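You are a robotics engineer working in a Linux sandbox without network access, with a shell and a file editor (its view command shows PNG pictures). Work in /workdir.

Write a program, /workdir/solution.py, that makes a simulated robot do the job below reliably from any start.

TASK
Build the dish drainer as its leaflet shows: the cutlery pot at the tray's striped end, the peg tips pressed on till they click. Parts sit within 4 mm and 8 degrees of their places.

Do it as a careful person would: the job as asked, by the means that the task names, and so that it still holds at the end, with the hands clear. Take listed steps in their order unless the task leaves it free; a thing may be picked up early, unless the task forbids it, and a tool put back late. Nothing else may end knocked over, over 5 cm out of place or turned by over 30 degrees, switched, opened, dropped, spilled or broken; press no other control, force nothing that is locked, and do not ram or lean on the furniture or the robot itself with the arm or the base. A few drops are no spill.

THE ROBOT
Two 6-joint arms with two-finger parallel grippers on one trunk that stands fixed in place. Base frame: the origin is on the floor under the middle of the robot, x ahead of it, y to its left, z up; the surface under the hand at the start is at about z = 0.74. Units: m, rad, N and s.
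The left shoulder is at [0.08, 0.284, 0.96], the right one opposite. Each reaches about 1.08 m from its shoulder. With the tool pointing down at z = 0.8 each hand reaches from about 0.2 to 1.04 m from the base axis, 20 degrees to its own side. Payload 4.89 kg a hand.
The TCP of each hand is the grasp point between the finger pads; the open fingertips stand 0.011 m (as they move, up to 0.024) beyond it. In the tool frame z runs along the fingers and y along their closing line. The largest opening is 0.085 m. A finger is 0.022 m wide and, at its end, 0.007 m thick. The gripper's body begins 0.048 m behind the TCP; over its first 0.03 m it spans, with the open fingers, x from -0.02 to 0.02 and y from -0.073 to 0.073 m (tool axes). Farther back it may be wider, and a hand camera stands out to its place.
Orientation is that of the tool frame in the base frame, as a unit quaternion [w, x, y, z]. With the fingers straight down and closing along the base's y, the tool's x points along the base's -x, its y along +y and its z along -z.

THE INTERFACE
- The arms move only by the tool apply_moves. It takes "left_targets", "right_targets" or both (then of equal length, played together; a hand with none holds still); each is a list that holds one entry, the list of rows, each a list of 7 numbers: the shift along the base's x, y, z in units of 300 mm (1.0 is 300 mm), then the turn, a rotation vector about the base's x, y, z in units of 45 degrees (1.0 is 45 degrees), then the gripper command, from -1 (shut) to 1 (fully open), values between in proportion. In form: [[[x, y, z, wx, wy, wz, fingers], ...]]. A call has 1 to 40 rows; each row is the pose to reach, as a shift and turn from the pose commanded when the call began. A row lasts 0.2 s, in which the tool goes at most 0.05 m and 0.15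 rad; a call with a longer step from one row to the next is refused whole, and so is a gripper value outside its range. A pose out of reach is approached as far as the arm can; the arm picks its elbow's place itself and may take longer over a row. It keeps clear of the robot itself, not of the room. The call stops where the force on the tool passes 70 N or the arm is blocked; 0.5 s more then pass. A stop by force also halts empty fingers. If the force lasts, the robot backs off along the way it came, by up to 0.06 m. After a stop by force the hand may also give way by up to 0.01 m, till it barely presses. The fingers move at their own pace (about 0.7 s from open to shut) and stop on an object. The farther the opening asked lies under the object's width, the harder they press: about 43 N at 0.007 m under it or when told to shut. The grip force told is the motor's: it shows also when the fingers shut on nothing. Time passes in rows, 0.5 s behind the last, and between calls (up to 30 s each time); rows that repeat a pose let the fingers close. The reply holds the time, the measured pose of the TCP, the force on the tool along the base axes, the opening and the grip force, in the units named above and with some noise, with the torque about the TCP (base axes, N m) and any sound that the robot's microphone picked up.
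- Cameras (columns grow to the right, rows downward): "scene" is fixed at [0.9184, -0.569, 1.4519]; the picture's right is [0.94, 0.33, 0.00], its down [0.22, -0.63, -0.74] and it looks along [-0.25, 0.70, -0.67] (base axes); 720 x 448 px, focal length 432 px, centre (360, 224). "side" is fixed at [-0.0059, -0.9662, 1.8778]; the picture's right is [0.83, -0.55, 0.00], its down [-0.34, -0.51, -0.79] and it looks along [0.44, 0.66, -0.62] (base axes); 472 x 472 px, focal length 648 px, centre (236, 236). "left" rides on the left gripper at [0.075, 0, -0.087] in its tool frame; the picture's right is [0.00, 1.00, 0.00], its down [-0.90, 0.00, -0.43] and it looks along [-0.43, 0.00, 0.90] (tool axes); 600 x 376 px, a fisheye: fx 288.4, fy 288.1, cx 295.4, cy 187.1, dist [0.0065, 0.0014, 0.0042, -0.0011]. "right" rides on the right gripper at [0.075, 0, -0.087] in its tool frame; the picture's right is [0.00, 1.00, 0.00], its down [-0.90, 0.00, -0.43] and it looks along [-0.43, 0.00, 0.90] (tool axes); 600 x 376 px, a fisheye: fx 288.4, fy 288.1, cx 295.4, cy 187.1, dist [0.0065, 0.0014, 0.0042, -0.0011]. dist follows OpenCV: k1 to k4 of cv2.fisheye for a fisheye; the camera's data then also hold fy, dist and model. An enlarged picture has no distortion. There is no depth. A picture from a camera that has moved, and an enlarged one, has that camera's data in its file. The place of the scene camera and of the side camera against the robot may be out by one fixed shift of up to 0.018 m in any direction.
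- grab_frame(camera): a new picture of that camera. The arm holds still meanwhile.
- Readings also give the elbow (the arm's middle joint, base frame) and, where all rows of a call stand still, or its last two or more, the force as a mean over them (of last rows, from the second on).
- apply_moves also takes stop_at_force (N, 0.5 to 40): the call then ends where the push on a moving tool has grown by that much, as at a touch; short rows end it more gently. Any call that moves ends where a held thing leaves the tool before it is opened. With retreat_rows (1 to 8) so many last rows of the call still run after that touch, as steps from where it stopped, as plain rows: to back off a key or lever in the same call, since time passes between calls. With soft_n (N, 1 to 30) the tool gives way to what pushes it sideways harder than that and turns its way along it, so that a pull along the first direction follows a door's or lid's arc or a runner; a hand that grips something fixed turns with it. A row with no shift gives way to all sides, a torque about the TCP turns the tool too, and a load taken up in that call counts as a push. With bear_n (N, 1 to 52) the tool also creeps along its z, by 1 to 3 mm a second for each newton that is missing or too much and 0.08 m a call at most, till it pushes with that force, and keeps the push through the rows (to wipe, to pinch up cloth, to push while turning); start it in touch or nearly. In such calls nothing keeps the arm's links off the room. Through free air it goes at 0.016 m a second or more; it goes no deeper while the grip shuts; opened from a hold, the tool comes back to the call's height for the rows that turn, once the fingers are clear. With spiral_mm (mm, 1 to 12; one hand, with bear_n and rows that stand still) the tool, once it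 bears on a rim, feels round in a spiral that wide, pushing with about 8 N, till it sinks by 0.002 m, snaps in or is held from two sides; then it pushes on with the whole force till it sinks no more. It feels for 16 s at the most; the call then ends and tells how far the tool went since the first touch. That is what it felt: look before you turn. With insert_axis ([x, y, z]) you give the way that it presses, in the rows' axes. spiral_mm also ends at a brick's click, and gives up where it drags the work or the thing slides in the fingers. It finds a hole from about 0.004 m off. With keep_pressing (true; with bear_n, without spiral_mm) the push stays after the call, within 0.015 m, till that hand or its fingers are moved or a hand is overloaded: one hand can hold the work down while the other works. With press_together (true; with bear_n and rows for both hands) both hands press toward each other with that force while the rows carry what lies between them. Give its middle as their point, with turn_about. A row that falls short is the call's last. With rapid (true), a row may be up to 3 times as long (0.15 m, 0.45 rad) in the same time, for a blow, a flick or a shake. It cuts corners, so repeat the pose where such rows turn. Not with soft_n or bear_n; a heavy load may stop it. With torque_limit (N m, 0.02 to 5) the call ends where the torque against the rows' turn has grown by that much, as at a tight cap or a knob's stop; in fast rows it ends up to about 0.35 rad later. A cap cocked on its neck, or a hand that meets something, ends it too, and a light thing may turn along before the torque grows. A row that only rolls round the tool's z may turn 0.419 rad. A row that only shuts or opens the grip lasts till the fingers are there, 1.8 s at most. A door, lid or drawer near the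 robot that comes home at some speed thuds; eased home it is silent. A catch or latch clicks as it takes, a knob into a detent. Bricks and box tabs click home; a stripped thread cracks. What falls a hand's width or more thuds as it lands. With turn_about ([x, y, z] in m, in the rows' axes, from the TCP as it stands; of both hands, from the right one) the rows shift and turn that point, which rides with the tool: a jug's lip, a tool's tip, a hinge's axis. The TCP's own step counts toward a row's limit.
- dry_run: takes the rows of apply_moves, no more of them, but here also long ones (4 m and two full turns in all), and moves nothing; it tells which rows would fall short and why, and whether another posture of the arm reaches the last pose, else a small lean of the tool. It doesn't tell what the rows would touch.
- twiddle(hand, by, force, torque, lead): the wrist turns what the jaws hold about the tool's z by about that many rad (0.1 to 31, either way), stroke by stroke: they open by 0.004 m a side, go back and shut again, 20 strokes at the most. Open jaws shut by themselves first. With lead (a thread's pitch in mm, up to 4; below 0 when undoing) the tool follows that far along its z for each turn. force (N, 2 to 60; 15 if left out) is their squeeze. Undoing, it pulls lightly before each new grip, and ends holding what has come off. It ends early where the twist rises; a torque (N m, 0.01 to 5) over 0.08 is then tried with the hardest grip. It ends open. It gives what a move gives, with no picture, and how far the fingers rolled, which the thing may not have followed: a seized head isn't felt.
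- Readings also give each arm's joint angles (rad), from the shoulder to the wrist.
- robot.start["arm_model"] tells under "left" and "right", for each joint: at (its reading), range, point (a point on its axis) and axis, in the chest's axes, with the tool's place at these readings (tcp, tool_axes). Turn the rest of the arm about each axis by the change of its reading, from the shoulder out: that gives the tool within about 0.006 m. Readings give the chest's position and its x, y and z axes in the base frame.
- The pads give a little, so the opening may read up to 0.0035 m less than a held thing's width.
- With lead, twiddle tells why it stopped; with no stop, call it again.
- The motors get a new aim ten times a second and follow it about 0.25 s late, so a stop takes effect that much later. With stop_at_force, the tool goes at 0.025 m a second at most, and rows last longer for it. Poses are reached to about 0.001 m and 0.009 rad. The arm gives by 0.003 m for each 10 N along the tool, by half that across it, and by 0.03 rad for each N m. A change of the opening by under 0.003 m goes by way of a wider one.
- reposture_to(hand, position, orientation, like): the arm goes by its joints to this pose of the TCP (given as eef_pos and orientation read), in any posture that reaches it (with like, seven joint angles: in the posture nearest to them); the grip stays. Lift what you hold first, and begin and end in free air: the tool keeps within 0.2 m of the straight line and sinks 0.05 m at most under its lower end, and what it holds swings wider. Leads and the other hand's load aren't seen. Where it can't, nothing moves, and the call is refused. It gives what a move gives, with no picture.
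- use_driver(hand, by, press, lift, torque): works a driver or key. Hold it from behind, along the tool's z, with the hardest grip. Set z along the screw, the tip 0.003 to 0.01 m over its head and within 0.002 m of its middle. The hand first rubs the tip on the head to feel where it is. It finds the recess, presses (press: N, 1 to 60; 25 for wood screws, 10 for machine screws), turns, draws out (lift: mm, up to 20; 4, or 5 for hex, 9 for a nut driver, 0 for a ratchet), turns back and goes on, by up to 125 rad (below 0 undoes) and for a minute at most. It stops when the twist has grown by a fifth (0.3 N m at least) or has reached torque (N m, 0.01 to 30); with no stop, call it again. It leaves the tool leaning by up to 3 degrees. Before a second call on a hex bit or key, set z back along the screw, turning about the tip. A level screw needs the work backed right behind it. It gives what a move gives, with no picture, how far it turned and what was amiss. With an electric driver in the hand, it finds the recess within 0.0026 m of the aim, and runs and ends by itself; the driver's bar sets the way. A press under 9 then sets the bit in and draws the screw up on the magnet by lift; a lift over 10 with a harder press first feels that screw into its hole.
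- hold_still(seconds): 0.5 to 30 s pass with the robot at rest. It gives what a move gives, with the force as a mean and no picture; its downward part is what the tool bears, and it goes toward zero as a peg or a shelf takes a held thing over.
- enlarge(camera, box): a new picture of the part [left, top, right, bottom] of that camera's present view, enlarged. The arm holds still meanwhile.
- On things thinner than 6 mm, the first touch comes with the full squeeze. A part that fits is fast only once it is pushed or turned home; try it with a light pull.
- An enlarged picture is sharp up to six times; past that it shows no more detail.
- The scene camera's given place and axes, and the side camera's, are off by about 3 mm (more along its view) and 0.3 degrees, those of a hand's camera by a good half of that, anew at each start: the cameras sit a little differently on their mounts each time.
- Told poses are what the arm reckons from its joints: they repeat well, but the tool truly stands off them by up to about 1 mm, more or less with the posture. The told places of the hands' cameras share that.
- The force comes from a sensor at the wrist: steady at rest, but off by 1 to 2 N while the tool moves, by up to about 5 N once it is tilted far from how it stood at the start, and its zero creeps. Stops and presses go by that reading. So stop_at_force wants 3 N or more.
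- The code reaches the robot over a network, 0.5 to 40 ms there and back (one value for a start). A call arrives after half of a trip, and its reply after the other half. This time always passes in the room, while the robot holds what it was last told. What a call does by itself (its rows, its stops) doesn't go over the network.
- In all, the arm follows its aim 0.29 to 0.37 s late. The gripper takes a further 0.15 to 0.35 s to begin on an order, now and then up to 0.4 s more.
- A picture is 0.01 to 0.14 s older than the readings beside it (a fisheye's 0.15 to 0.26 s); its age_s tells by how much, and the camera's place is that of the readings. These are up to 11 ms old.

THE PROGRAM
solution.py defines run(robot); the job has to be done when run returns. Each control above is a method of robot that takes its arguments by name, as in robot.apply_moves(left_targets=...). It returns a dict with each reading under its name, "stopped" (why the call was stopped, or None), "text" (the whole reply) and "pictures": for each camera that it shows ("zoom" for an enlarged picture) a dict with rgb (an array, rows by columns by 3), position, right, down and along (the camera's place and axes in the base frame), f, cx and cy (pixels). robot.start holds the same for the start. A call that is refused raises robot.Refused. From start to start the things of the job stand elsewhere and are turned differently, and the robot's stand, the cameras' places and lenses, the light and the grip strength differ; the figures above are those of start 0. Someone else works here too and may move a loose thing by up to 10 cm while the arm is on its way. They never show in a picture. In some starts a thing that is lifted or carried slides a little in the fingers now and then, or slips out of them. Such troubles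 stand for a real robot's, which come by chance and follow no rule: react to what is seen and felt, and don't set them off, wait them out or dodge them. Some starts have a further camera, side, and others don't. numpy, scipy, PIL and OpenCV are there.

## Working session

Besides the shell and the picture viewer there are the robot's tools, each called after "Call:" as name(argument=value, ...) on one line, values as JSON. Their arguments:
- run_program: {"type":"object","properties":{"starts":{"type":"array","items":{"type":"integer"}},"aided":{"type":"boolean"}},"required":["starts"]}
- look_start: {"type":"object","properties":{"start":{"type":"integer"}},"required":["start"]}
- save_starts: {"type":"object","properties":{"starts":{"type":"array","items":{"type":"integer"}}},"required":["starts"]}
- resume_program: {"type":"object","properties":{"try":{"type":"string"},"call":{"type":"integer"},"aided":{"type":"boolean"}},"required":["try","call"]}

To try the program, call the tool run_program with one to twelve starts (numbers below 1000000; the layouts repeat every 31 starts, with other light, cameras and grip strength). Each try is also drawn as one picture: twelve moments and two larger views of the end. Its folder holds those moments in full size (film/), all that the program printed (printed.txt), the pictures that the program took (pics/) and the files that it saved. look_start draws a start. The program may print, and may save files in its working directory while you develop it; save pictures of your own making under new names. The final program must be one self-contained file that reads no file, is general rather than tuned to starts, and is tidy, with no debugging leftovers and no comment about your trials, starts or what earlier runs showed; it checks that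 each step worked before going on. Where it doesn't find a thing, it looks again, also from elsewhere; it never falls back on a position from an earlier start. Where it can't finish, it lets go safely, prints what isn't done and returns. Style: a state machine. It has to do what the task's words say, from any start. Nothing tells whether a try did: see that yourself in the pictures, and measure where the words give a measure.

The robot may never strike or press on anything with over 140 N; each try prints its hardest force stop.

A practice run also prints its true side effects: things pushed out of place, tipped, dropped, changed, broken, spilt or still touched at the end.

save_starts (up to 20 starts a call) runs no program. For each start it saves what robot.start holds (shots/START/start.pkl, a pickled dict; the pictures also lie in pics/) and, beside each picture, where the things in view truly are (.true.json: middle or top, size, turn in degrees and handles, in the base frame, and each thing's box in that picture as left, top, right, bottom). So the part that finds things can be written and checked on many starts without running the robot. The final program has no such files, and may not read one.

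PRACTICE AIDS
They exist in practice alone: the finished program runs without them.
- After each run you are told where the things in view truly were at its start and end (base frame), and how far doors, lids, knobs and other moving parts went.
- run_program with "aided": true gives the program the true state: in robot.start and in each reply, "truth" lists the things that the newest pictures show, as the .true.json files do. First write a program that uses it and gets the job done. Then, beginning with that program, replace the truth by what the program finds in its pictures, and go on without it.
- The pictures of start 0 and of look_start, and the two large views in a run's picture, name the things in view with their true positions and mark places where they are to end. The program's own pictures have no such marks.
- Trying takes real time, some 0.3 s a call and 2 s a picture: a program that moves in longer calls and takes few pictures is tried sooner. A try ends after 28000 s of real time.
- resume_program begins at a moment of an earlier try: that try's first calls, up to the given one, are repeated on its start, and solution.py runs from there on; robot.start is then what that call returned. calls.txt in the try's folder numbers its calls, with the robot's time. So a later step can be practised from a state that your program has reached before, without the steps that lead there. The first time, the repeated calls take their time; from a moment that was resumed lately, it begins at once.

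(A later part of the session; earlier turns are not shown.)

View /workdir/view/b.png

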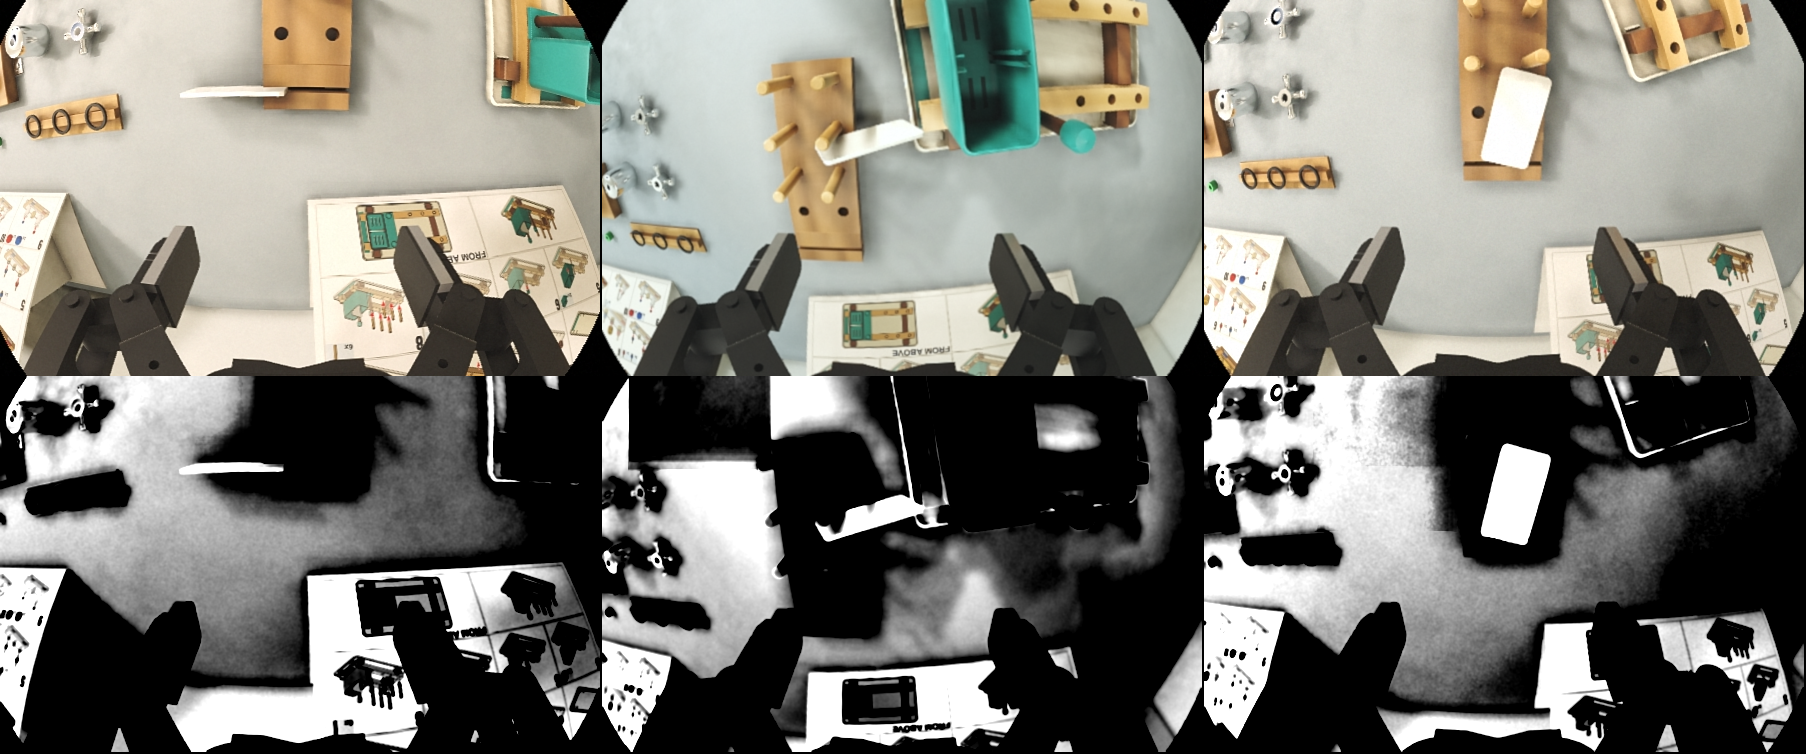

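```bash
cd /workdir && wc -l src/*.py && cat build.sh && cat src/10_geometry.py src/20_shapes.py
```

```text
  106 src/10_geometry.py
  358 src/20_shapes.py
  235 src/30_vision.py
  185 src/40_arms.py
  278 src/50_room.py
  161 src/60_finding.py
  478 src/70_job.py
   92 src/90_debug.py
 1893 total
#!/bin/bash
# build.sh [final]
cd /workdir
python - "$1" <<'PY'
import glob,sys
fs=sorted(glob.glob('src/[0-8]*.py' if sys.argv[1]=='final' else 'src/*.py'))
open('solution.py','w').write('\n\n\n'.join(open(f).read().strip('\n') for f in fs)+'\n')
PY
python -c "import solution" && rm -rf __pycache__ && wc -l solution.py
"""Build the dish drainer in the order of its leaflet.

The left hand lays the bearers and the rails; the right hand sets the long pegs, the pot, the
tips, the divider and the short pegs. Parts are found by fitting their outlines to the edges in
the hand cameras' pictures. The state machine is the class Job at the end of the file.
"""
import itertools
import re
from collections import namedtuple
from functools import cached_property, lru_cache

import cv2
import numpy as np
from numpy.linalg import inv, norm
from scipy.spatial.transform import Rotation

MM = 0.001
DEG = np.pi / 180
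X, Y, Z = np.eye(3)
DICE = np.random.default_rng(0)


# ------------------------------------------------------------------------------------ geometry

def unit(v):
    return v / (norm(v, axis=-1, keepdims=True) + 1e-12)


def dot(a, b):
    return (a * b).sum(-1)


def ramp(v, zero, one):
    return np.clip((v - zero) / (one - zero), 0, 1)


def span(half, step):
    """Evenly spaced values from -half to half, with 0 among them."""
    n = int(round(half / step))
    return np.arange(-n, n + 1) * step


def pose(place=(0, 0, 0), turn=(0, 0, 0)):
    """The 4 x 4 frame at a place, turned by a rotation vector; stacks give stacks."""
    place, turn = np.broadcast_arrays(np.asarray(place, float), np.asarray(turn, float))
    frame = np.zeros(place.shape[:-1] + (4, 4))
    frame[..., :3, :3] = Rotation.from_rotvec(turn.copy()).as_matrix()
    frame[..., :3, 3] = place
    frame[..., 3, 3] = 1
    return frame


def axes_pose(place, x, y, z):
    return np.vstack([np.column_stack([x, y, z, place]), [0, 0, 0, 1]])


def rotate(frame, vectors):
    return vectors @ np.swapaxes(frame[..., :3, :3], -1, -2)


def apply(frame, points):
    shift = frame[..., :3, 3]
    return rotate(frame, points) + (shift[:, None] if frame.ndim == 3 else shift)


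def shifted(frame, shift):
    return pose(shift) @ frame


def turned(frame, turn, about):
    return pose(about, turn) @ pose(-about) @ frame


def turn_between(start, end):
    return Rotation.from_matrix(end[:3, :3] @ start[:3, :3].T).as_rotvec()


def angle(a, b):
    return np.arccos(np.clip(a @ b, -1, 1))


def grid(middle, half_x, half_y, step):
    return middle + np.stack(np.meshgrid(span(half_x, step), span(half_y, step), 0), -1).reshape(-1, 3)


def box_points(box, step):
    """Points on the surface of a box, which is given by its low and its high corner."""
    counts = np.maximum(2, np.ceil((box[1] - box[0]) / step).astype(int) + 1)
    cells = np.indices(counts).reshape(3, -1).T
    cells = cells[((cells == 0) | (cells == counts - 1)).any(1)]
    return box[0] + cells / (counts - 1) * (box[1] - box[0])


def box_distance(points, boxes):
    """The signed distance of each point from the nearest of the boxes."""
    out = np.maximum(boxes[:, None, 0] - points, points - boxes[:, None, 1])
    return (norm(np.maximum(out, 0), axis=2) + np.minimum(out.max(2), 0)).min(0)


def behind_boxes(points, eye, boxes, grow):
    """Whether the boxes, grown on all sides, hide each point from the eye."""
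    way = eye - points
    way = np.where(abs(way) < 1e-9, 1e-9, way)
    low, high = (boxes[:, None, 0] - grow - points) / way, (boxes[:, None, 1] + grow - points) / way
    enter, leave = np.minimum(low, high).max(2), np.maximum(low, high).min(2)
    return ((enter < leave) & (leave > 0) & (enter < 1)).any(0)
# ------------------------------------------------------------------------------------- the kit

Grip = namedtuple("Grip", "centre axis width opening cost")
FINGER_ROOM = 13


class Shape:
    """The edges, the bulk and the grips of a kind of part. It is drawn in mm and kept in m.

    A row of edges holds a point, the edge's direction, the normals of its two faces, the signed
    radius of a rounded edge, and whether the edge shows also inside the part's outline.
    """

    def __init__(self, name, colour=None, round_=False):
        self.name, self.colour, self.round = name, colour, round_
        self.edges = np.zeros((0, 14))
        self.boxes = np.zeros((0, 2, 3))
        self.skin = np.zeros((0, 3))
        self.coloured = np.zeros((0, 3))
        self.grips = []
        self.flips = [np.eye(4)]
        self.rests = [np.eye(4)]
        self.brinks = []

    @cached_property
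    def centre(self):
        return (self.skin.min(0) + self.skin.max(0)) / 2

    @cached_property
    def size(self):
        return np.ptp(self.skin, axis=0)

    @cached_property
    def slender(self):
        return self.size[2] > 3 * self.size[:2].min()

    @cached_property
    def safe_rests(self):
        return self.rests[1:] if self.slender else self.rests

    @cached_property
    def corners(self):
        return np.vstack([box_points(box, 1.0) for box in self.boxes])

    @cached_property
    def symmetries(self):
        spins = pose(turn=np.outer(np.arange(24 if self.round else 1) * 15 * DEG, Z))
        return [flip @ spin for flip in self.flips for spin in spins]

    def add(self, points, along, face_a, face_b, radius=0, crease=True):
        rows = np.zeros((len(points), 14))
        rows[:, 0:3], rows[:, 3:6], rows[:, 6:9], rows[:, 9:12] = points * MM, along, face_a, face_b
        rows[:, 12], rows[:, 13] = radius * MM, crease
        self.edges = np.vstack([self.edges, rows])
        if radius > 0:
            self.add(points, along, face_a, face_b, -radius, crease)

    def line(self, start, end, face_a, face_b, step, **style):
        start, way = np.array(start, float), np.subtract(end, start)
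        n = int(round(norm(way) / step))
        self.add(start + np.outer((np.arange(n) + 0.5) / max(n, 1), way), unit(way), face_a, face_b, **style)

    def ring(self, centre, half_x, half_y, corner, faces, step, **style):
        """A level rounded rectangle; its faces' normals rise from outward by these degrees."""
        for quarter, signs in enumerate([(1, 1), (-1, 1), (-1, -1), (1, -1)]):
            def normals(out):
                return [np.cos(rise * DEG) * out + np.sin(rise * DEG) * Z for rise in faces]
            hub = np.array([(half_x - corner) * signs[0], (half_y - corner) * signs[1], 0])
            n = int(round(corner * np.pi / 2 / step))
            turns = (quarter + (np.arange(n) + 0.5) / max(n, 1)) * np.pi / 2
            out = np.column_stack([np.cos(turns), np.sin(turns), 0 * turns])
            self.add(centre + hub + corner * out, np.cross(Z, out), *normals(out), **style)
            out = [X, Y, -X, -Y][quarter]
            along, end = np.cross(Z, out), centre + hub + corner * out
            self.line(end - 2 * (hub @ along) * along, end, *normals(out), step, **style)

    def prism(self, profile, near, far, step):
        """An anticlockwise outline in x and z, drawn out along y from near to far."""
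        corners = np.array([(x, 0, z) for x, z in profile], float)
        sides = np.cross(Y, unit(np.roll(corners, -1, 0) - corners))
        for i, corner in enumerate(corners):
            for y, cap in ((near, -Y), (far, Y)):
                self.line(corners[i - 1] + y * Y, corner + y * Y, sides[i - 1], cap, step)
            self.line(corner + near * Y, corner + far * Y, sides[i - 1], sides[i], step / 2,
                      crease=sides[i - 1] @ sides[i] < 0.8 and sides[i - 1, 2] * sides[i, 2] < 0.5)

    def box(self, xs, ys, zs):
        box = np.sort(np.array([xs, ys, zs], float).T, axis=0) * MM
        self.boxes = np.concatenate([self.boxes, box[None]])
        self.skin = np.vstack([self.skin, box_points(box, 11 * MM)])

    def paint(self, xs, ys, zs):
        self.coloured = np.vstack([self.coloured, np.array(list(itertools.product(xs, ys, zs))) * MM])

    def grip(self, centre, axis, width, cost=0.0):
        """Fingers may shut here along the axis; on a round part, along any line across it."""
        self.grips.append(Grip(np.array(centre) * MM, axis, width * MM, min(width + FINGER_ROOM, 85) * MM, cost))

    def same_when_flipped(self, *axes):
        self.flips += [turned(np.eye(4), np.pi * axis, self.centre) for axis in axes]

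    def may_lie(self, *quarter_turns):
        self.rests += [self.set_down(pose(turn=turn * np.pi / 2)) for turn in quarter_turns]

    def rolls_over(self, axis, *degrees):
        """Set on an edge at these angles from upright, the part falls onto its next face."""
        self.brinks += [pose(turn=side * roll * DEG * axis) for roll in degrees for side in (-1, 1)]

    def fallen(self, frame):
        """The frame in which the part comes to lie when it is let go on its lowest edge."""
        up = max((rotate(frame @ like, rest[2, :3]) for rest in self.rests for like in self.symmetries), key=Z.dot)
        corners = apply(frame, self.corners)
        return turned(frame, unit(np.cross(up, Z)) * angle(up, Z), corners[corners[:, 2].argmin()])

    def set_down(self, frame):
        """The frame, shifted so that the part's middle is over the origin and its foot at z = 0."""
        middle = apply(frame, self.centre)
        return shifted(frame, [-middle[0], -middle[1], -apply(frame, self.skin)[:, 2].min()])


def rounded(xs, zs, radii):
    """An anticlockwise rectangle from the high corner on, with these corner radii."""
    profile = []
    for quarter, (i, j) in enumerate([(1, 1), (0, 1), (0, 0), (1, 0)]):
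        r = radii[quarter]
        for turn in (quarter + np.linspace(0, 1, 4 if r else 1)) * np.pi / 2:
            profile.append((xs[i] + r * (np.cos(turn) + 1 - 2 * i), zs[j] + r * (np.sin(turn) + 1 - 2 * j)))
    return profile


TRAY_FLOOR, RAIL_SEAT, RAIL_HEIGHT, HOLE_DEPTH = 4, 16, 26, 16
BEARER_AT, RAIL_AT, LONG_HOLE, SHORT_HOLES = 105, 50, 45, (-30, -75, -120)
POT_HOLE, POT_FLOOR, TIP_DEPTH = -47, 6, 11


def tray_shape():
    s = Shape("tray", "teal")
    s.ring((134, 0, TRAY_FLOOR + 0.3), 8, 70, 0, (90, 90), 4)
    s.edges = s.edges[s.edges[:, 0] < 141 * MM]
    s.ring((0, 0, 12.5), 148.5, 93.5, 10.5, (90, 0), 6, radius=1.5)
    s.ring((0, 0, 6), 144, 89, 6, (0, -90), 6, radius=6)
    s.box((-144, 144), (-89, 89), (0, TRAY_FLOOR))
    for side in (-1, 1):
        s.box((147 * side, 150 * side), (-85, 85), (5, 13))
        s.box((-140, 140), (92 * side, 95 * side), (5, 13))
        s.grip((148.5 * side, 0, 15), X, 4)
        s.grip((0, 93.5 * side, 15), Y, 4)
    s.paint([134], [0, -28, 28, -14, 14, -62, 62], [TRAY_FLOOR])
    return s


def bearer_shape():
    s = Shape("bearer", "dark")
    notch = [(14.9, 28), (13.4, 26.5), (13.4, 18), (-13.4, 18), (-13.4, 26.5), (-14.9, 28)]
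    notches = [(at + x, z) for at in (RAIL_AT, -RAIL_AT) for x, z in notch]
    s.prism([(-89, 0), (89, 0), (89, 26.5), (87.5, 28), *notches, (-87.5, 28), (-89, 26.5)], -11, 11, 5)
    s.box((-89, 89), (-11, 11), (0, 18))
    for xs in ((-89, -63.4), (-36.6, 36.6), (63.4, 89)):
        s.box(xs, (-11, 11), (0, 27.5))
    s.paint([0, -82, 82, -50, 50, -25, 25], [0, -5, 5], [13])
    for x in (0, -20, 20):
        s.grip((x, 0, 19), Y, 22, abs(x) / 25)
    for z, cost in ((27.5, 1.5), (30.5, 1.7), (32, 2)):
        s.grip((0, 0, z), X, 73.2, cost)
    s.grip((0, 0, 1), Y, 22, 3)
    for side in (-1, 1):
        s.grip((0, 10 * side, 14), Z, 28, 3)
    s.same_when_flipped(Z)
    s.may_lie(X, 2 * X)
    s.rolls_over(X, 135)
    return s


def rail_shape():
    s = Shape("rail", "light")
    notch = [(-12.9, 0), (-11.4, 1.5), (-11.4, 6), (11.4, 6), (11.4, 1.5), (12.9, 0)]
    notches = [(at + x, z) for at in (-BEARER_AT, BEARER_AT) for x, z in notch]
    s.prism([(-140, 0), *notches, (140, 0), (140, RAIL_HEIGHT), (-140, RAIL_HEIGHT)], -13, 13, 6)
    for x in (LONG_HOLE, *SHORT_HOLES):
        s.ring((x, 0, RAIL_HEIGHT), 6.2, 6.2, 6.2, (90, 90), 1.6)
    s.box((-140, 140), (-13, 13), (6, RAIL_HEIGHT))
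    for xs in ((-140, -117), (-93, 93), (117, 140)):
        s.box(xs, (-13, 13), (0, 8))
    s.paint([0, -134, 134, -98, 98, -52, 70], [0, -6, 6], [18])
    for x in (0, -15, 15):
        s.grip((x, 0, 15), Y, 26, abs(x) / 10)
    s.grip((0, 0, 0), Y, 26, 3)
    for side in (-1, 1):
        s.grip((0, 13 * side, 13), Z, 26, 3)
    s.may_lie(X, -X, 2 * X)
    s.rolls_over(X, 36, 126)
    return s


def peg_shape(name, colour, length):
    s = Shape(name, colour, round_=True)
    for z, r, faces in ((0, 4.5, (-90, -45)), (1.5, 6, (-45, 0)), (length - 1.5, 6, (0, 45)), (length, 4.5, (45, 90))):
        s.ring((0, 0, z), r, r, r, faces, 1.2, crease=r < 6)
    s.line((0, 0, 2), (0, 0, length - 2), 0 * Z, 0 * Z, 2.5, radius=6)
    s.box((-6, 6), (-6, 6), (0, length))
    s.paint([0], [0], length * np.array([0.5, 0.07, 0.93, 0.2, 0.8, 0.35, 0.65]))
    for z, cost in ((12, 0), (length - 12, 0), (25, 1), (length - 25, 1), (length / 2, 3)):
        s.grip((0, 0, z), None, 12, cost)
    s.same_when_flipped(X)
    s.may_lie(Y)
    return s


def pot_shape():
    s = Shape("pot", "teal")
    s.prism([(-62, 0), (-29, 0), (-29, POT_FLOOR), (-62, POT_FLOOR)], -62, 62, 7)
    s.edges = s.edges[s.edges[:, 0] < -30 * MM]
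    s.ring((0, 0, 85), 29, 62, 8, (90, 0), 4, crease=False)
    s.ring((0, 0, 85), 26, 59, 5, (90, 180), 4, crease=False)
    s.line((29, -54, 0), (29, 54, 0), X, -Z, 5)
    for side in (-1, 1):
        s.ring((POT_HOLE, RAIL_AT * side, POT_FLOOR), 7, 7, 7, (90, 90), 1.6)
        for x in (-12, 0, 12):
            s.ring((x, 32 * side, POT_FLOOR + 0.3), 2, 15, 0, (90, 90), 4)
        for end in (-1, 1):
            s.line((21 * end, 54 * side, 8), (21 * end, 54 * side, 80), end * X, side * Y, 5, radius=8)
        s.box((26 * side, 29 * side), (-57, 57), (0, 84))
        s.box((-24, 24), (59 * side, 62 * side), (0, 84))
        for end in (-1, 1):
            s.box((19 * side, 26 * side), (2.6 * end, 5 * end), (POT_FLOOR, 78))
    s.box((-62, 26), (-62, 62), (0, POT_FLOOR))
    s.paint([0, -20, 20], [0, -52, 52], [45, 78])
    s.paint([-48], [-28, 0, 28], [3])
    s.grip((0, 0, 71), X, 58)
    for side in (-1, 1):
        s.grip((0, 46 * side, 42), X, 58, 4)
        s.grip((0, 60.5 * side, 74), Y, 3, 5)
        s.grip((27.5 * side, 22 * side, 74), X, 3, 5)
    s.grip((-48, 0, 3), Z, POT_FLOOR, 4)
    s.may_lie(X, -X, Y, -Y * 1.24, 2 * X)
    s.rolls_over(X, 40)
    s.rolls_over(Y, 38)
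    return s


def tip_shape():
    s = Shape("tip", "teal", round_=True)
    s.ring((0, 0, 18.6), 8, 8, 8, (90, 22), 1.2)
    s.ring((0, 0, 14), 10, 10, 10, (22, 0), 1.2, crease=False)
    s.ring((0, 0, 1), 10, 10, 10, (0, -90), 1.2)
    s.ring((0, 0, 0), 6.3, 6.3, 6.3, (-90, -90), 1.2)
    s.line((0, 0, 1), (0, 0, 13), 0 * Z, 0 * Z, 1.5, radius=10)
    s.box((-10, 10), (-10, 10), (0, 19))
    s.paint([0, -3, 3], [0, -3, 3], [10])
    s.grip((0, 0, 10), None, 20)
    s.may_lie(Y, 2 * X)
    return s


def divider_shape():
    s = Shape("divider", "white")
    s.prism(rounded((-25, 25), (0, 98), (6, 6, 6, 6)), -2, 2, 3)
    s.box((-25, 25), (-2, 2), (5, 93))
    s.box((-20, 20), (-2, 2), (0, 98))
    s.paint([0, -18, 18], [0], [49, 8, 90])
    for side in (-1, 1):
        s.grip((0, 0, 49 + 39 * side), Y, 4)
        s.grip((0, 0, 49 + 39 * side), X, 50, 3)
        s.grip((0, 0, 49 + 15 * side), X, 50, 3)
        for z in (10, 49, 88):
            s.grip((19 * side, 0, z), Y, 4, 3)
    s.same_when_flipped(X, Y, Z)
    s.may_lie(X)
    return s


TRAY, BEARER, RAIL, POT = tray_shape(), bearer_shape(), rail_shape(), pot_shape()
TIP, DIVIDER = tip_shape(), divider_shape()
SHORT_PEG, LONG_PEG = peg_shape("short peg", "light", 80), peg_shape("long peg", "dark", 125)
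SOCKETS = [(LONG_PEG if x == 50 else SHORT_PEG, pose((x * MM, y * MM, 4 * MM)))
           for x in (-100, -50, 0, 50) for y in (-24, 24)] + [(DIVIDER, pose((105 * MM, 0, 4 * MM), np.pi / 2 * Z))]


def block_shape():
    """The block in which the pegs and the divider come."""
    s = Shape("peg block", "wood")
    s.prism([(-120, 0), (125, 0), (125, 22), (-120, 22)], -42, 42, 8)
    s.box((-120, 125), (-42, 42), (0, 22))
    s.paint([0, -112, 80, -60], [0, -29, 29], [18])
    return s


def leaflet_shape():
    """The leaflet's board, which leans back from its lower edge."""
    s = Shape("leaflet")
    s.prism([(0, 0), (4, 0), (163, 254), (159, 254)], -210, 210, 10)
    for step in range(20):
        s.box((8 * step, 8 * step + 8), (-210, 210), (12.7 * step, 12.7 * step + 10))
    return s


BLOCK, LEAFLET = block_shape(), leaflet_shape()


def fingertip(opening):
    """How far the fingertips stand beyond the TCP."""
    return np.sqrt(0.0571 ** 2 - (opening / 2 - 0.0056) ** 2) - 0.0336


def pads_shape(opening):
    s = Shape("finger pads")
    gap, tip = opening / 2 / MM, fingertip(opening) / MM
    half = [(11, tip - 37.4), (11, tip - 3.9), (9.67, tip - 1.33), (7.1, tip)]
    for side in (-1, 1):
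        s.prism(half + [(-x, z) for x, z in half[::-1]], *sorted((side * gap, side * (gap + 6.6))), 1.5)
        s.line((11, side * (gap + 1.57), tip - 37), (11, side * (gap + 1.57), tip - 4), X, X, 1.5)
        s.box((-11, 11), (side * gap, side * (gap + 6.6)), (tip - 37.4, tip - 2))
    return s


FINGER_BOXES = 10


@lru_cache(None)
def hand_shape(opening):
    """The gripper in the tool frame: the fingers with their links, then the wrist and the camera."""
    s = Shape("hand")
    gap, tip = opening / 2 / MM, fingertip(opening) / MM
    for side in (-1, 1):
        s.box((-11, 11), (side * gap, side * (gap + 7)), (tip - 38, tip - 2))
        s.box((-9, 9), (side * gap, side * (gap + 7)), (tip - 6, tip))
        s.box((-8, 8), (side * gap, side * (gap + 13.5)), (tip - 40, tip - 6))
        s.box((-16, 16), (side * gap, side * (gap + 26)), (tip - 58, tip - 40))
        s.box((-19, 19), (0, side * (62 + gap / 4)), (-100, -48))
    s.box((-35, 35), (-35, 35), (-200, -100))
    s.box((38, 95), (-15, 15), (-127, -84))
    s.box((-58, -34), (-17, 17), (-124, -84))
    return s


class Body:
    """A thing in the room, where it was last seen, and the body on which it rides, if any."""

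    def __init__(self, shape, frame, base=None):
        self.shape, self.frame, self.base = shape, frame, base

    @property
    def centre(self):
        return apply(self.frame, self.shape.centre)

    @property
    def skin(self):
        return apply(self.frame, self.shape.skin)

    def moved(self, motion):
        return Body(self.shape, motion @ self.frame)

    def distance(self, points):
        return box_distance(apply(inv(self.frame), points), self.shape.boxes)

    def hides(self, points, eye, grow):
        back = inv(self.frame)
        return behind_boxes(apply(back, points), apply(back, eye), self.shape.boxes, grow)
```

```bash
cd /workdir && cat src/30_vision.py
```

```text
# -------------------------------------------------------------------------------------- vision

Fit = namedtuple("Fit", "motion share seen")


def camera_frame(picture):
    axes = Rotation.from_matrix(np.column_stack([picture[k] for k in ("right", "down", "along")]))
    return pose(picture["position"], axes.as_rotvec())


def project(lens, points):
    """The pixel (column, row) of each point, which is given in the camera's axes."""
    x, y, z = np.moveaxis(points.astype(np.float32), -1, 0)
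    if lens.get("model") == "fisheye":
        off_axis = np.hypot(x, y) + 1e-9
        t = np.arctan2(off_axis, z)
        k, tt = [float(v) for v in lens["dist"]], t * t
        scale = t * (1 + tt * (k[0] + tt * (k[1] + tt * (k[2] + tt * k[3])))) / off_axis
    else:
        scale = 1 / np.maximum(z, 1e-3)
    return (lens["cx"] - 0.5 + lens["f"] * scale * x, lens["cy"] - 0.5 + lens.get("fy", lens["f"]) * scale * y)


class View:
    """A picture with its camera's frame, and the part of it that the fingers leave free."""

    def __init__(self, picture, frame, covers=()):
        self.lens, self.frame, self.eye = picture, frame, frame[:3, 3]
        self.rgb = picture["rgb"].astype(np.float32)
        self.contrast = self.rgb @ np.float32([[0.33, 1, 0.5], [0.34, -1, 0.5], [0.33, 0, -1]])
        blind = np.zeros(self.rgb.shape[:2], np.uint8)
        for cover in covers:
            outline = np.clip(np.column_stack(self.pixels(cover)), -9000, 9000).astype(np.int32)
            cv2.fillConvexPoly(blind, cv2.convexHull(outline), 1)
        if picture.get("model") == "fisheye":
            blind[cv2.blur(self.rgb, (3, 3)).max(2) < 8] = 1
        blind[[0, -1]] = blind[:, [0, -1]] = 1
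        self.free = cv2.dilate(blind, np.ones((7, 7), np.uint8)) == 0
        self.maps = {}

    def pixels(self, points):
        return project(self.lens, (points - self.eye) @ self.frame[:3, :3])

    def pixel_size(self, points):
        return norm(points - self.eye, axis=-1) / self.lens["f"]

    def read(self, image, u, v):
        """The values of a map of this picture, of whatever size, at these pixels."""
        (rows, columns), (height, width) = image.shape[:2], self.free.shape
        return image[np.clip((v + 0.5) * (rows / height), 0, rows - 1).astype(np.int32),
                     np.clip((u + 0.5) * (columns / width), 0, columns - 1).astype(np.int32)]

    def colour_map(self, colour):
        """How much each pixel is of this colour, with the table taken for grey."""
        if colour not in self.maps:
            r, g, b = np.moveaxis(np.log(cv2.GaussianBlur(self.rgb, (0, 0), 0.8) + 8), 2, 0)
            red, yellow = r - g, g - b
            grey = (np.hypot(red, yellow) < 0.2) & (g > 4.4)
            if grey.mean() > 0.03:
                red, yellow, g = red - np.median(red[grey]), yellow - np.median(yellow[grey]), g - np.median(g[grey])
            hue, chroma = np.arctan2(yellow, red) / DEG, np.hypot(red, yellow)
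            wood = ramp(chroma, 0.1, 0.2) * ramp(hue, 5, 15) * ramp(hue, 92, 80)
            brighter = cv2.morphologyEx(b, cv2.MORPH_TOPHAT, np.ones((int(0.45 * self.lens["f"]),) * 2, np.uint8))
            white = ramp(chroma, 0.25, 0.15) * ramp(g, -0.1, 0.1) * ramp(brighter, 0.05, 0.15)
            self.maps.update(wood=wood, light=wood * ramp(hue, 45, 54), dark=wood * ramp(hue, 56, 48),
                             teal=ramp(-red, 0.1, 0.22), white=white)
        return self.maps[colour]

    def edge_map(self, shrink):
        """Edges of the shrunken picture as complex numbers: strength, and twice the direction."""
        if shrink not in self.maps:
            small = cv2.resize(self.contrast, None, fx=1 / shrink, fy=1 / shrink, interpolation=cv2.INTER_AREA)
            down, right = np.gradient(cv2.GaussianBlur(small, (0, 0), 0.7), axis=(0, 1))
            parts = np.dstack([(down ** 2 - right ** 2).sum(2), (-2 * down * right).sum(2)])
            parts = cv2.GaussianBlur(parts / ((down ** 2 + right ** 2).sum(2)[..., None] + 36), (0, 0), 1.0)
            self.maps[shrink] = parts[..., 0] + 1j * parts[..., 1]
        return self.maps[shrink]


def blend(views, points, value, unseen):
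    """A value at each point, as the mean over the views that show it; near views count most."""
    total, weights = unseen * 1e-3, 1e-3
    for view in views:
        u, v = view.pixels(points)
        weight = view.read(view.free, u, v) / ((points - view.eye) ** 2).sum(-1) ** 3
        total, weights = total + weight * value(view, u, v), weights + weight
    return total / weights


def colour_at(views, points, colour, rises, unseen=0.5):
    """How much of a colour shows at each point, or at the best of these heights above it."""
    def amount(view, u, v):
        return view.read(view.colour_map(colour), u, v)
    return np.max([blend(views, points + rise * Z, amount, unseen) for rise in rises], 0)


def outline(body, eye):
    """The edge points that a body shows to the eye: places, directions along and across them."""
    edges = body.shape.edges
    points = apply(body.frame, edges[:, :3])
    along, face_a, face_b = (rotate(body.frame, edges[:, i:i + 3]) for i in (3, 6, 9))
    radius, crease = edges[:, 12], edges[:, 13] > 0
    to_eye = unit(eye - points)
    across = unit(np.cross(along, to_eye))
    bulge = across * radius[:, None]
    points = points + bulge
    sees_a, sees_b = dot(face_a, to_eye) > 0.04, dot(face_b, to_eye) > 0.04
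    on_arc = np.minimum(dot(bulge, face_a), dot(bulge, face_b)) >= -0.05 * abs(radius)
    shown = np.where(radius != 0, on_arc, np.where(crease, sees_a | sees_b, sees_a ^ sees_b))
    shown &= abs(dot(along, to_eye)) < 0.985
    if not body.shape.round:
        shown &= ~body.hides(points, eye, -0.6 * MM)
    return points[shown], along[shown], across[shown]


def visible_edges(view, bodies, others=()):
    """The outlines of the bodies, as far as they are in the picture and nothing hides them."""
    outlines = [outline(body, view.eye) for body in bodies]
    owner = np.concatenate([np.full(len(points), i) for i, (points, _, _) in enumerate(outlines)])
    points, along, across = (np.concatenate(column) for column in zip(*outlines))
    shown = view.read(view.free, *view.pixels(points))
    for i, body in enumerate([*bodies, *(other for other in others if other not in bodies)]):
        exposed = shown & (owner != i)
        shown[exposed] = ~body.hides(points[exposed], view.eye, 0.5 * MM)
    return points[shown], along[shown], across[shown]


def nearby_edges(view, points, along, across, reach):
    """Offsets across each model edge at which the picture has an edge, and the edges' strengths."""
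    step = np.maximum(0.6 * view.pixel_size(points), reach / 14)
    ticks = np.arange(-18, 19)
    line = points[:, None] + (ticks * step[:, None])[..., None] * across[:, None]
    profile = 0
    for side in (-2, -1, 0, 1, 2):
        u, v = view.pixels(line + (side * step)[:, None, None] * along[:, None])
        profile = profile + cv2.remap(view.contrast, np.float32(u), np.float32(v), cv2.INTER_LINEAR) / 5
    slope = norm(np.gradient(cv2.GaussianBlur(profile, (7, 1), 1.0), axis=1), axis=2)
    before, here, after = slope[:, :-2], slope[:, 1:-1], slope[:, 2:]
    peak = (here > before) & (here >= after) & view.read(view.free, u, v)[:, 1:-1]
    fraction = np.clip(0.5 * (before - after) / np.minimum(before + after - 2 * here, -1e-6), -0.5, 0.5)
    faint = np.maximum(2.0, 0.2 * here.max(1, keepdims=True))
    return (ticks[1:-1] + fraction) * step[:, None], peak * here ** 2 / (here ** 2 + faint ** 2)


def fit(views, bodies, loose, others=(), axes=None, reaches=(4 * MM, 2 * MM, 1 * MM)):
    """The common motion that lays the bodies' edges on those of the pictures.

    loose tells how far they may be off: three shifts along and three turns about the axes of a
    frame. The result also has the share of the edge points that found an edge, and their number.
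    """
    axes = pose(bodies[0].centre) if axes is None else axes
    stiffness, moved, motion = np.diag(1 / np.square(loose)), np.zeros(6), np.eye(4)
    for reach in reaches:
        about, found = apply(motion, axes[:3, 3]), []
        for view in views:
            points, along, across = visible_edges(view, [body.moved(motion) for body in bodies],
                                                  [other for other in others if other not in bodies])
            if len(points):
                lever = np.hstack([across @ axes[:3, :3], np.cross(points - about, across) @ axes[:3, :3]])
                found.append((lever, view.pixel_size(points), *nearby_edges(view, points, along, across, reach)))
        if not found:
            return Fit(motion, 0.0, 0)
        lever, pixel, offsets, strengths = (np.concatenate(column) for column in zip(*found))
        rows, step = np.arange(len(lever)), np.zeros(6)
        for narrowing in (0.7, 0.55, 0.4, 0.3, 0.25, 0.2):
            width = np.maximum(narrowing * reach, 0.8 * pixel)
            appeal = strengths * np.exp(-0.5 * ((offsets - (lever @ step)[:, None]) / width[:, None]) ** 2)
            best = appeal.argmax(1)
            weighted = lever.T * appeal[rows, best] / (0.3 * MM + pixel) ** 2
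            step = np.linalg.solve(weighted @ lever + stiffness, weighted @ offsets[rows, best] - stiffness @ moved)
        motion = shifted(turned(motion, rotate(axes, step[3:]), about), rotate(axes, step[:3]))
        moved += step
    near = abs(offsets[rows, best] - lever @ step) < 0.25 * MM + pixel
    return Fit(motion, np.average(near & (strengths[rows, best] > 0.4), weights=pixel ** -3), len(rows))


def best_fit(views, bodies, starts, loose, others=(), **options):
    """The best of the fits that begin with each of several motions."""
    others = [other for other in others if other not in bodies]
    best = Fit(np.eye(4), 0.0, 0)
    for start in starts:
        found = fit(views, [body.moved(start) for body in bodies], loose, others, **options)
        if found.share > best.share and found.seen > 20:
            best = found._replace(motion=found.motion @ start)
    return best


def looseness(shifts, turns):
    return np.r_[np.multiply(shifts, MM), np.multiply(turns, DEG)]


ON_TABLE = looseness((10, 10, 0.3), (0.005, 0.005, 8))
TUMBLED = looseness((5, 5, 2), (2.5, 2.5, 8))
IN_SEAT = looseness((1, 1, 0.2), (0.01, 0.01, 1))
IN_HOLE = looseness((0.2, 0.2, 0.2), (1, 1, 0.01))
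IN_SOCKET = looseness((0.5, 0.5, 0.2), (2.5, 2.5, 0.01))
IN_HAND = looseness((4, 0.2, 4), (0.2, 4, 0.2))
SWUNG = looseness((4, 1, 4), (3, 4, 0.5))
BETWEEN_VIEWS = looseness((0.5, 0.5, 0.5), (0.01, 0.01, 0.01))


def edge_scores(views, body, motions, tolerance):
    """For each motion of a body, how well its outline from above falls on edges of the pictures."""
    points, along, _ = outline(body, body.centre + 9 * Z)
    some = np.linspace(0, len(points) - 1, 64).astype(int)
    places = apply(motions, body.centre[None])
    shrink = {view: max(1, int(tolerance / view.pixel_size(places).min())) for view in views}
    scores = []
    for chunk in np.array_split(motions, len(motions) // 2000 + 1):
        def agreement(view, u, v):
            u2, v2 = view.pixels(apply(chunk, points[some] + along[some] * MM))
            way = (u2 - u) + 1j * (v2 - v) + 1e-9
            return (view.read(view.edge_map(shrink[view]), u, v) * way.conj() / way).real
        scores.append(blend(views, apply(chunk, points[some]), agreement, 0.15).mean(1))
    return np.concatenate(scores)


def coloured_motions(views, body, places, rises, others):
    """The motions, each to one of the places, after which a body lies where its colour shows."""
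    marks, colour = apply(body.frame, body.shape.coloured), body.shape.colour
    pivot = marks[0] * (1, 1, 0)
    places = places[colour_at(views, places + marks[0] - pivot, colour, rises, 0) > 0.45]
    for other in others:
        places = places[other.distance(places + marks[0] - pivot + rises[-1] * Z) > 0]
    radius = norm((body.skin - pivot)[:, :2], axis=1).max()
    count = 1 if body.shape.round and abs(body.frame[2, 2]) > 0.9 else int(radius / MM)
    turns = pose(turn=np.outer(np.arange(count) * 2 * np.pi / count, Z)) @ pose(-pivot)
    at, turn = np.indices((len(places), count), np.int32).reshape(2, -1)
    missing = np.zeros(len(at))
    for i, mark in enumerate(apply(turns, marks).swapaxes(0, 1)):
        missing += 1 - colour_at(views, places[at] + mark[turn], colour, rises)
        kept = missing < 0.4 + 0.25 * (i + 1)
        at, turn, missing = at[kept], turn[kept], missing[kept]
    best = np.argsort(missing)[:12000 * len(rises)]
    return pose(places[at[best]]) @ turns[turn[best]] if len(best) else np.zeros((0, 4, 4))
```

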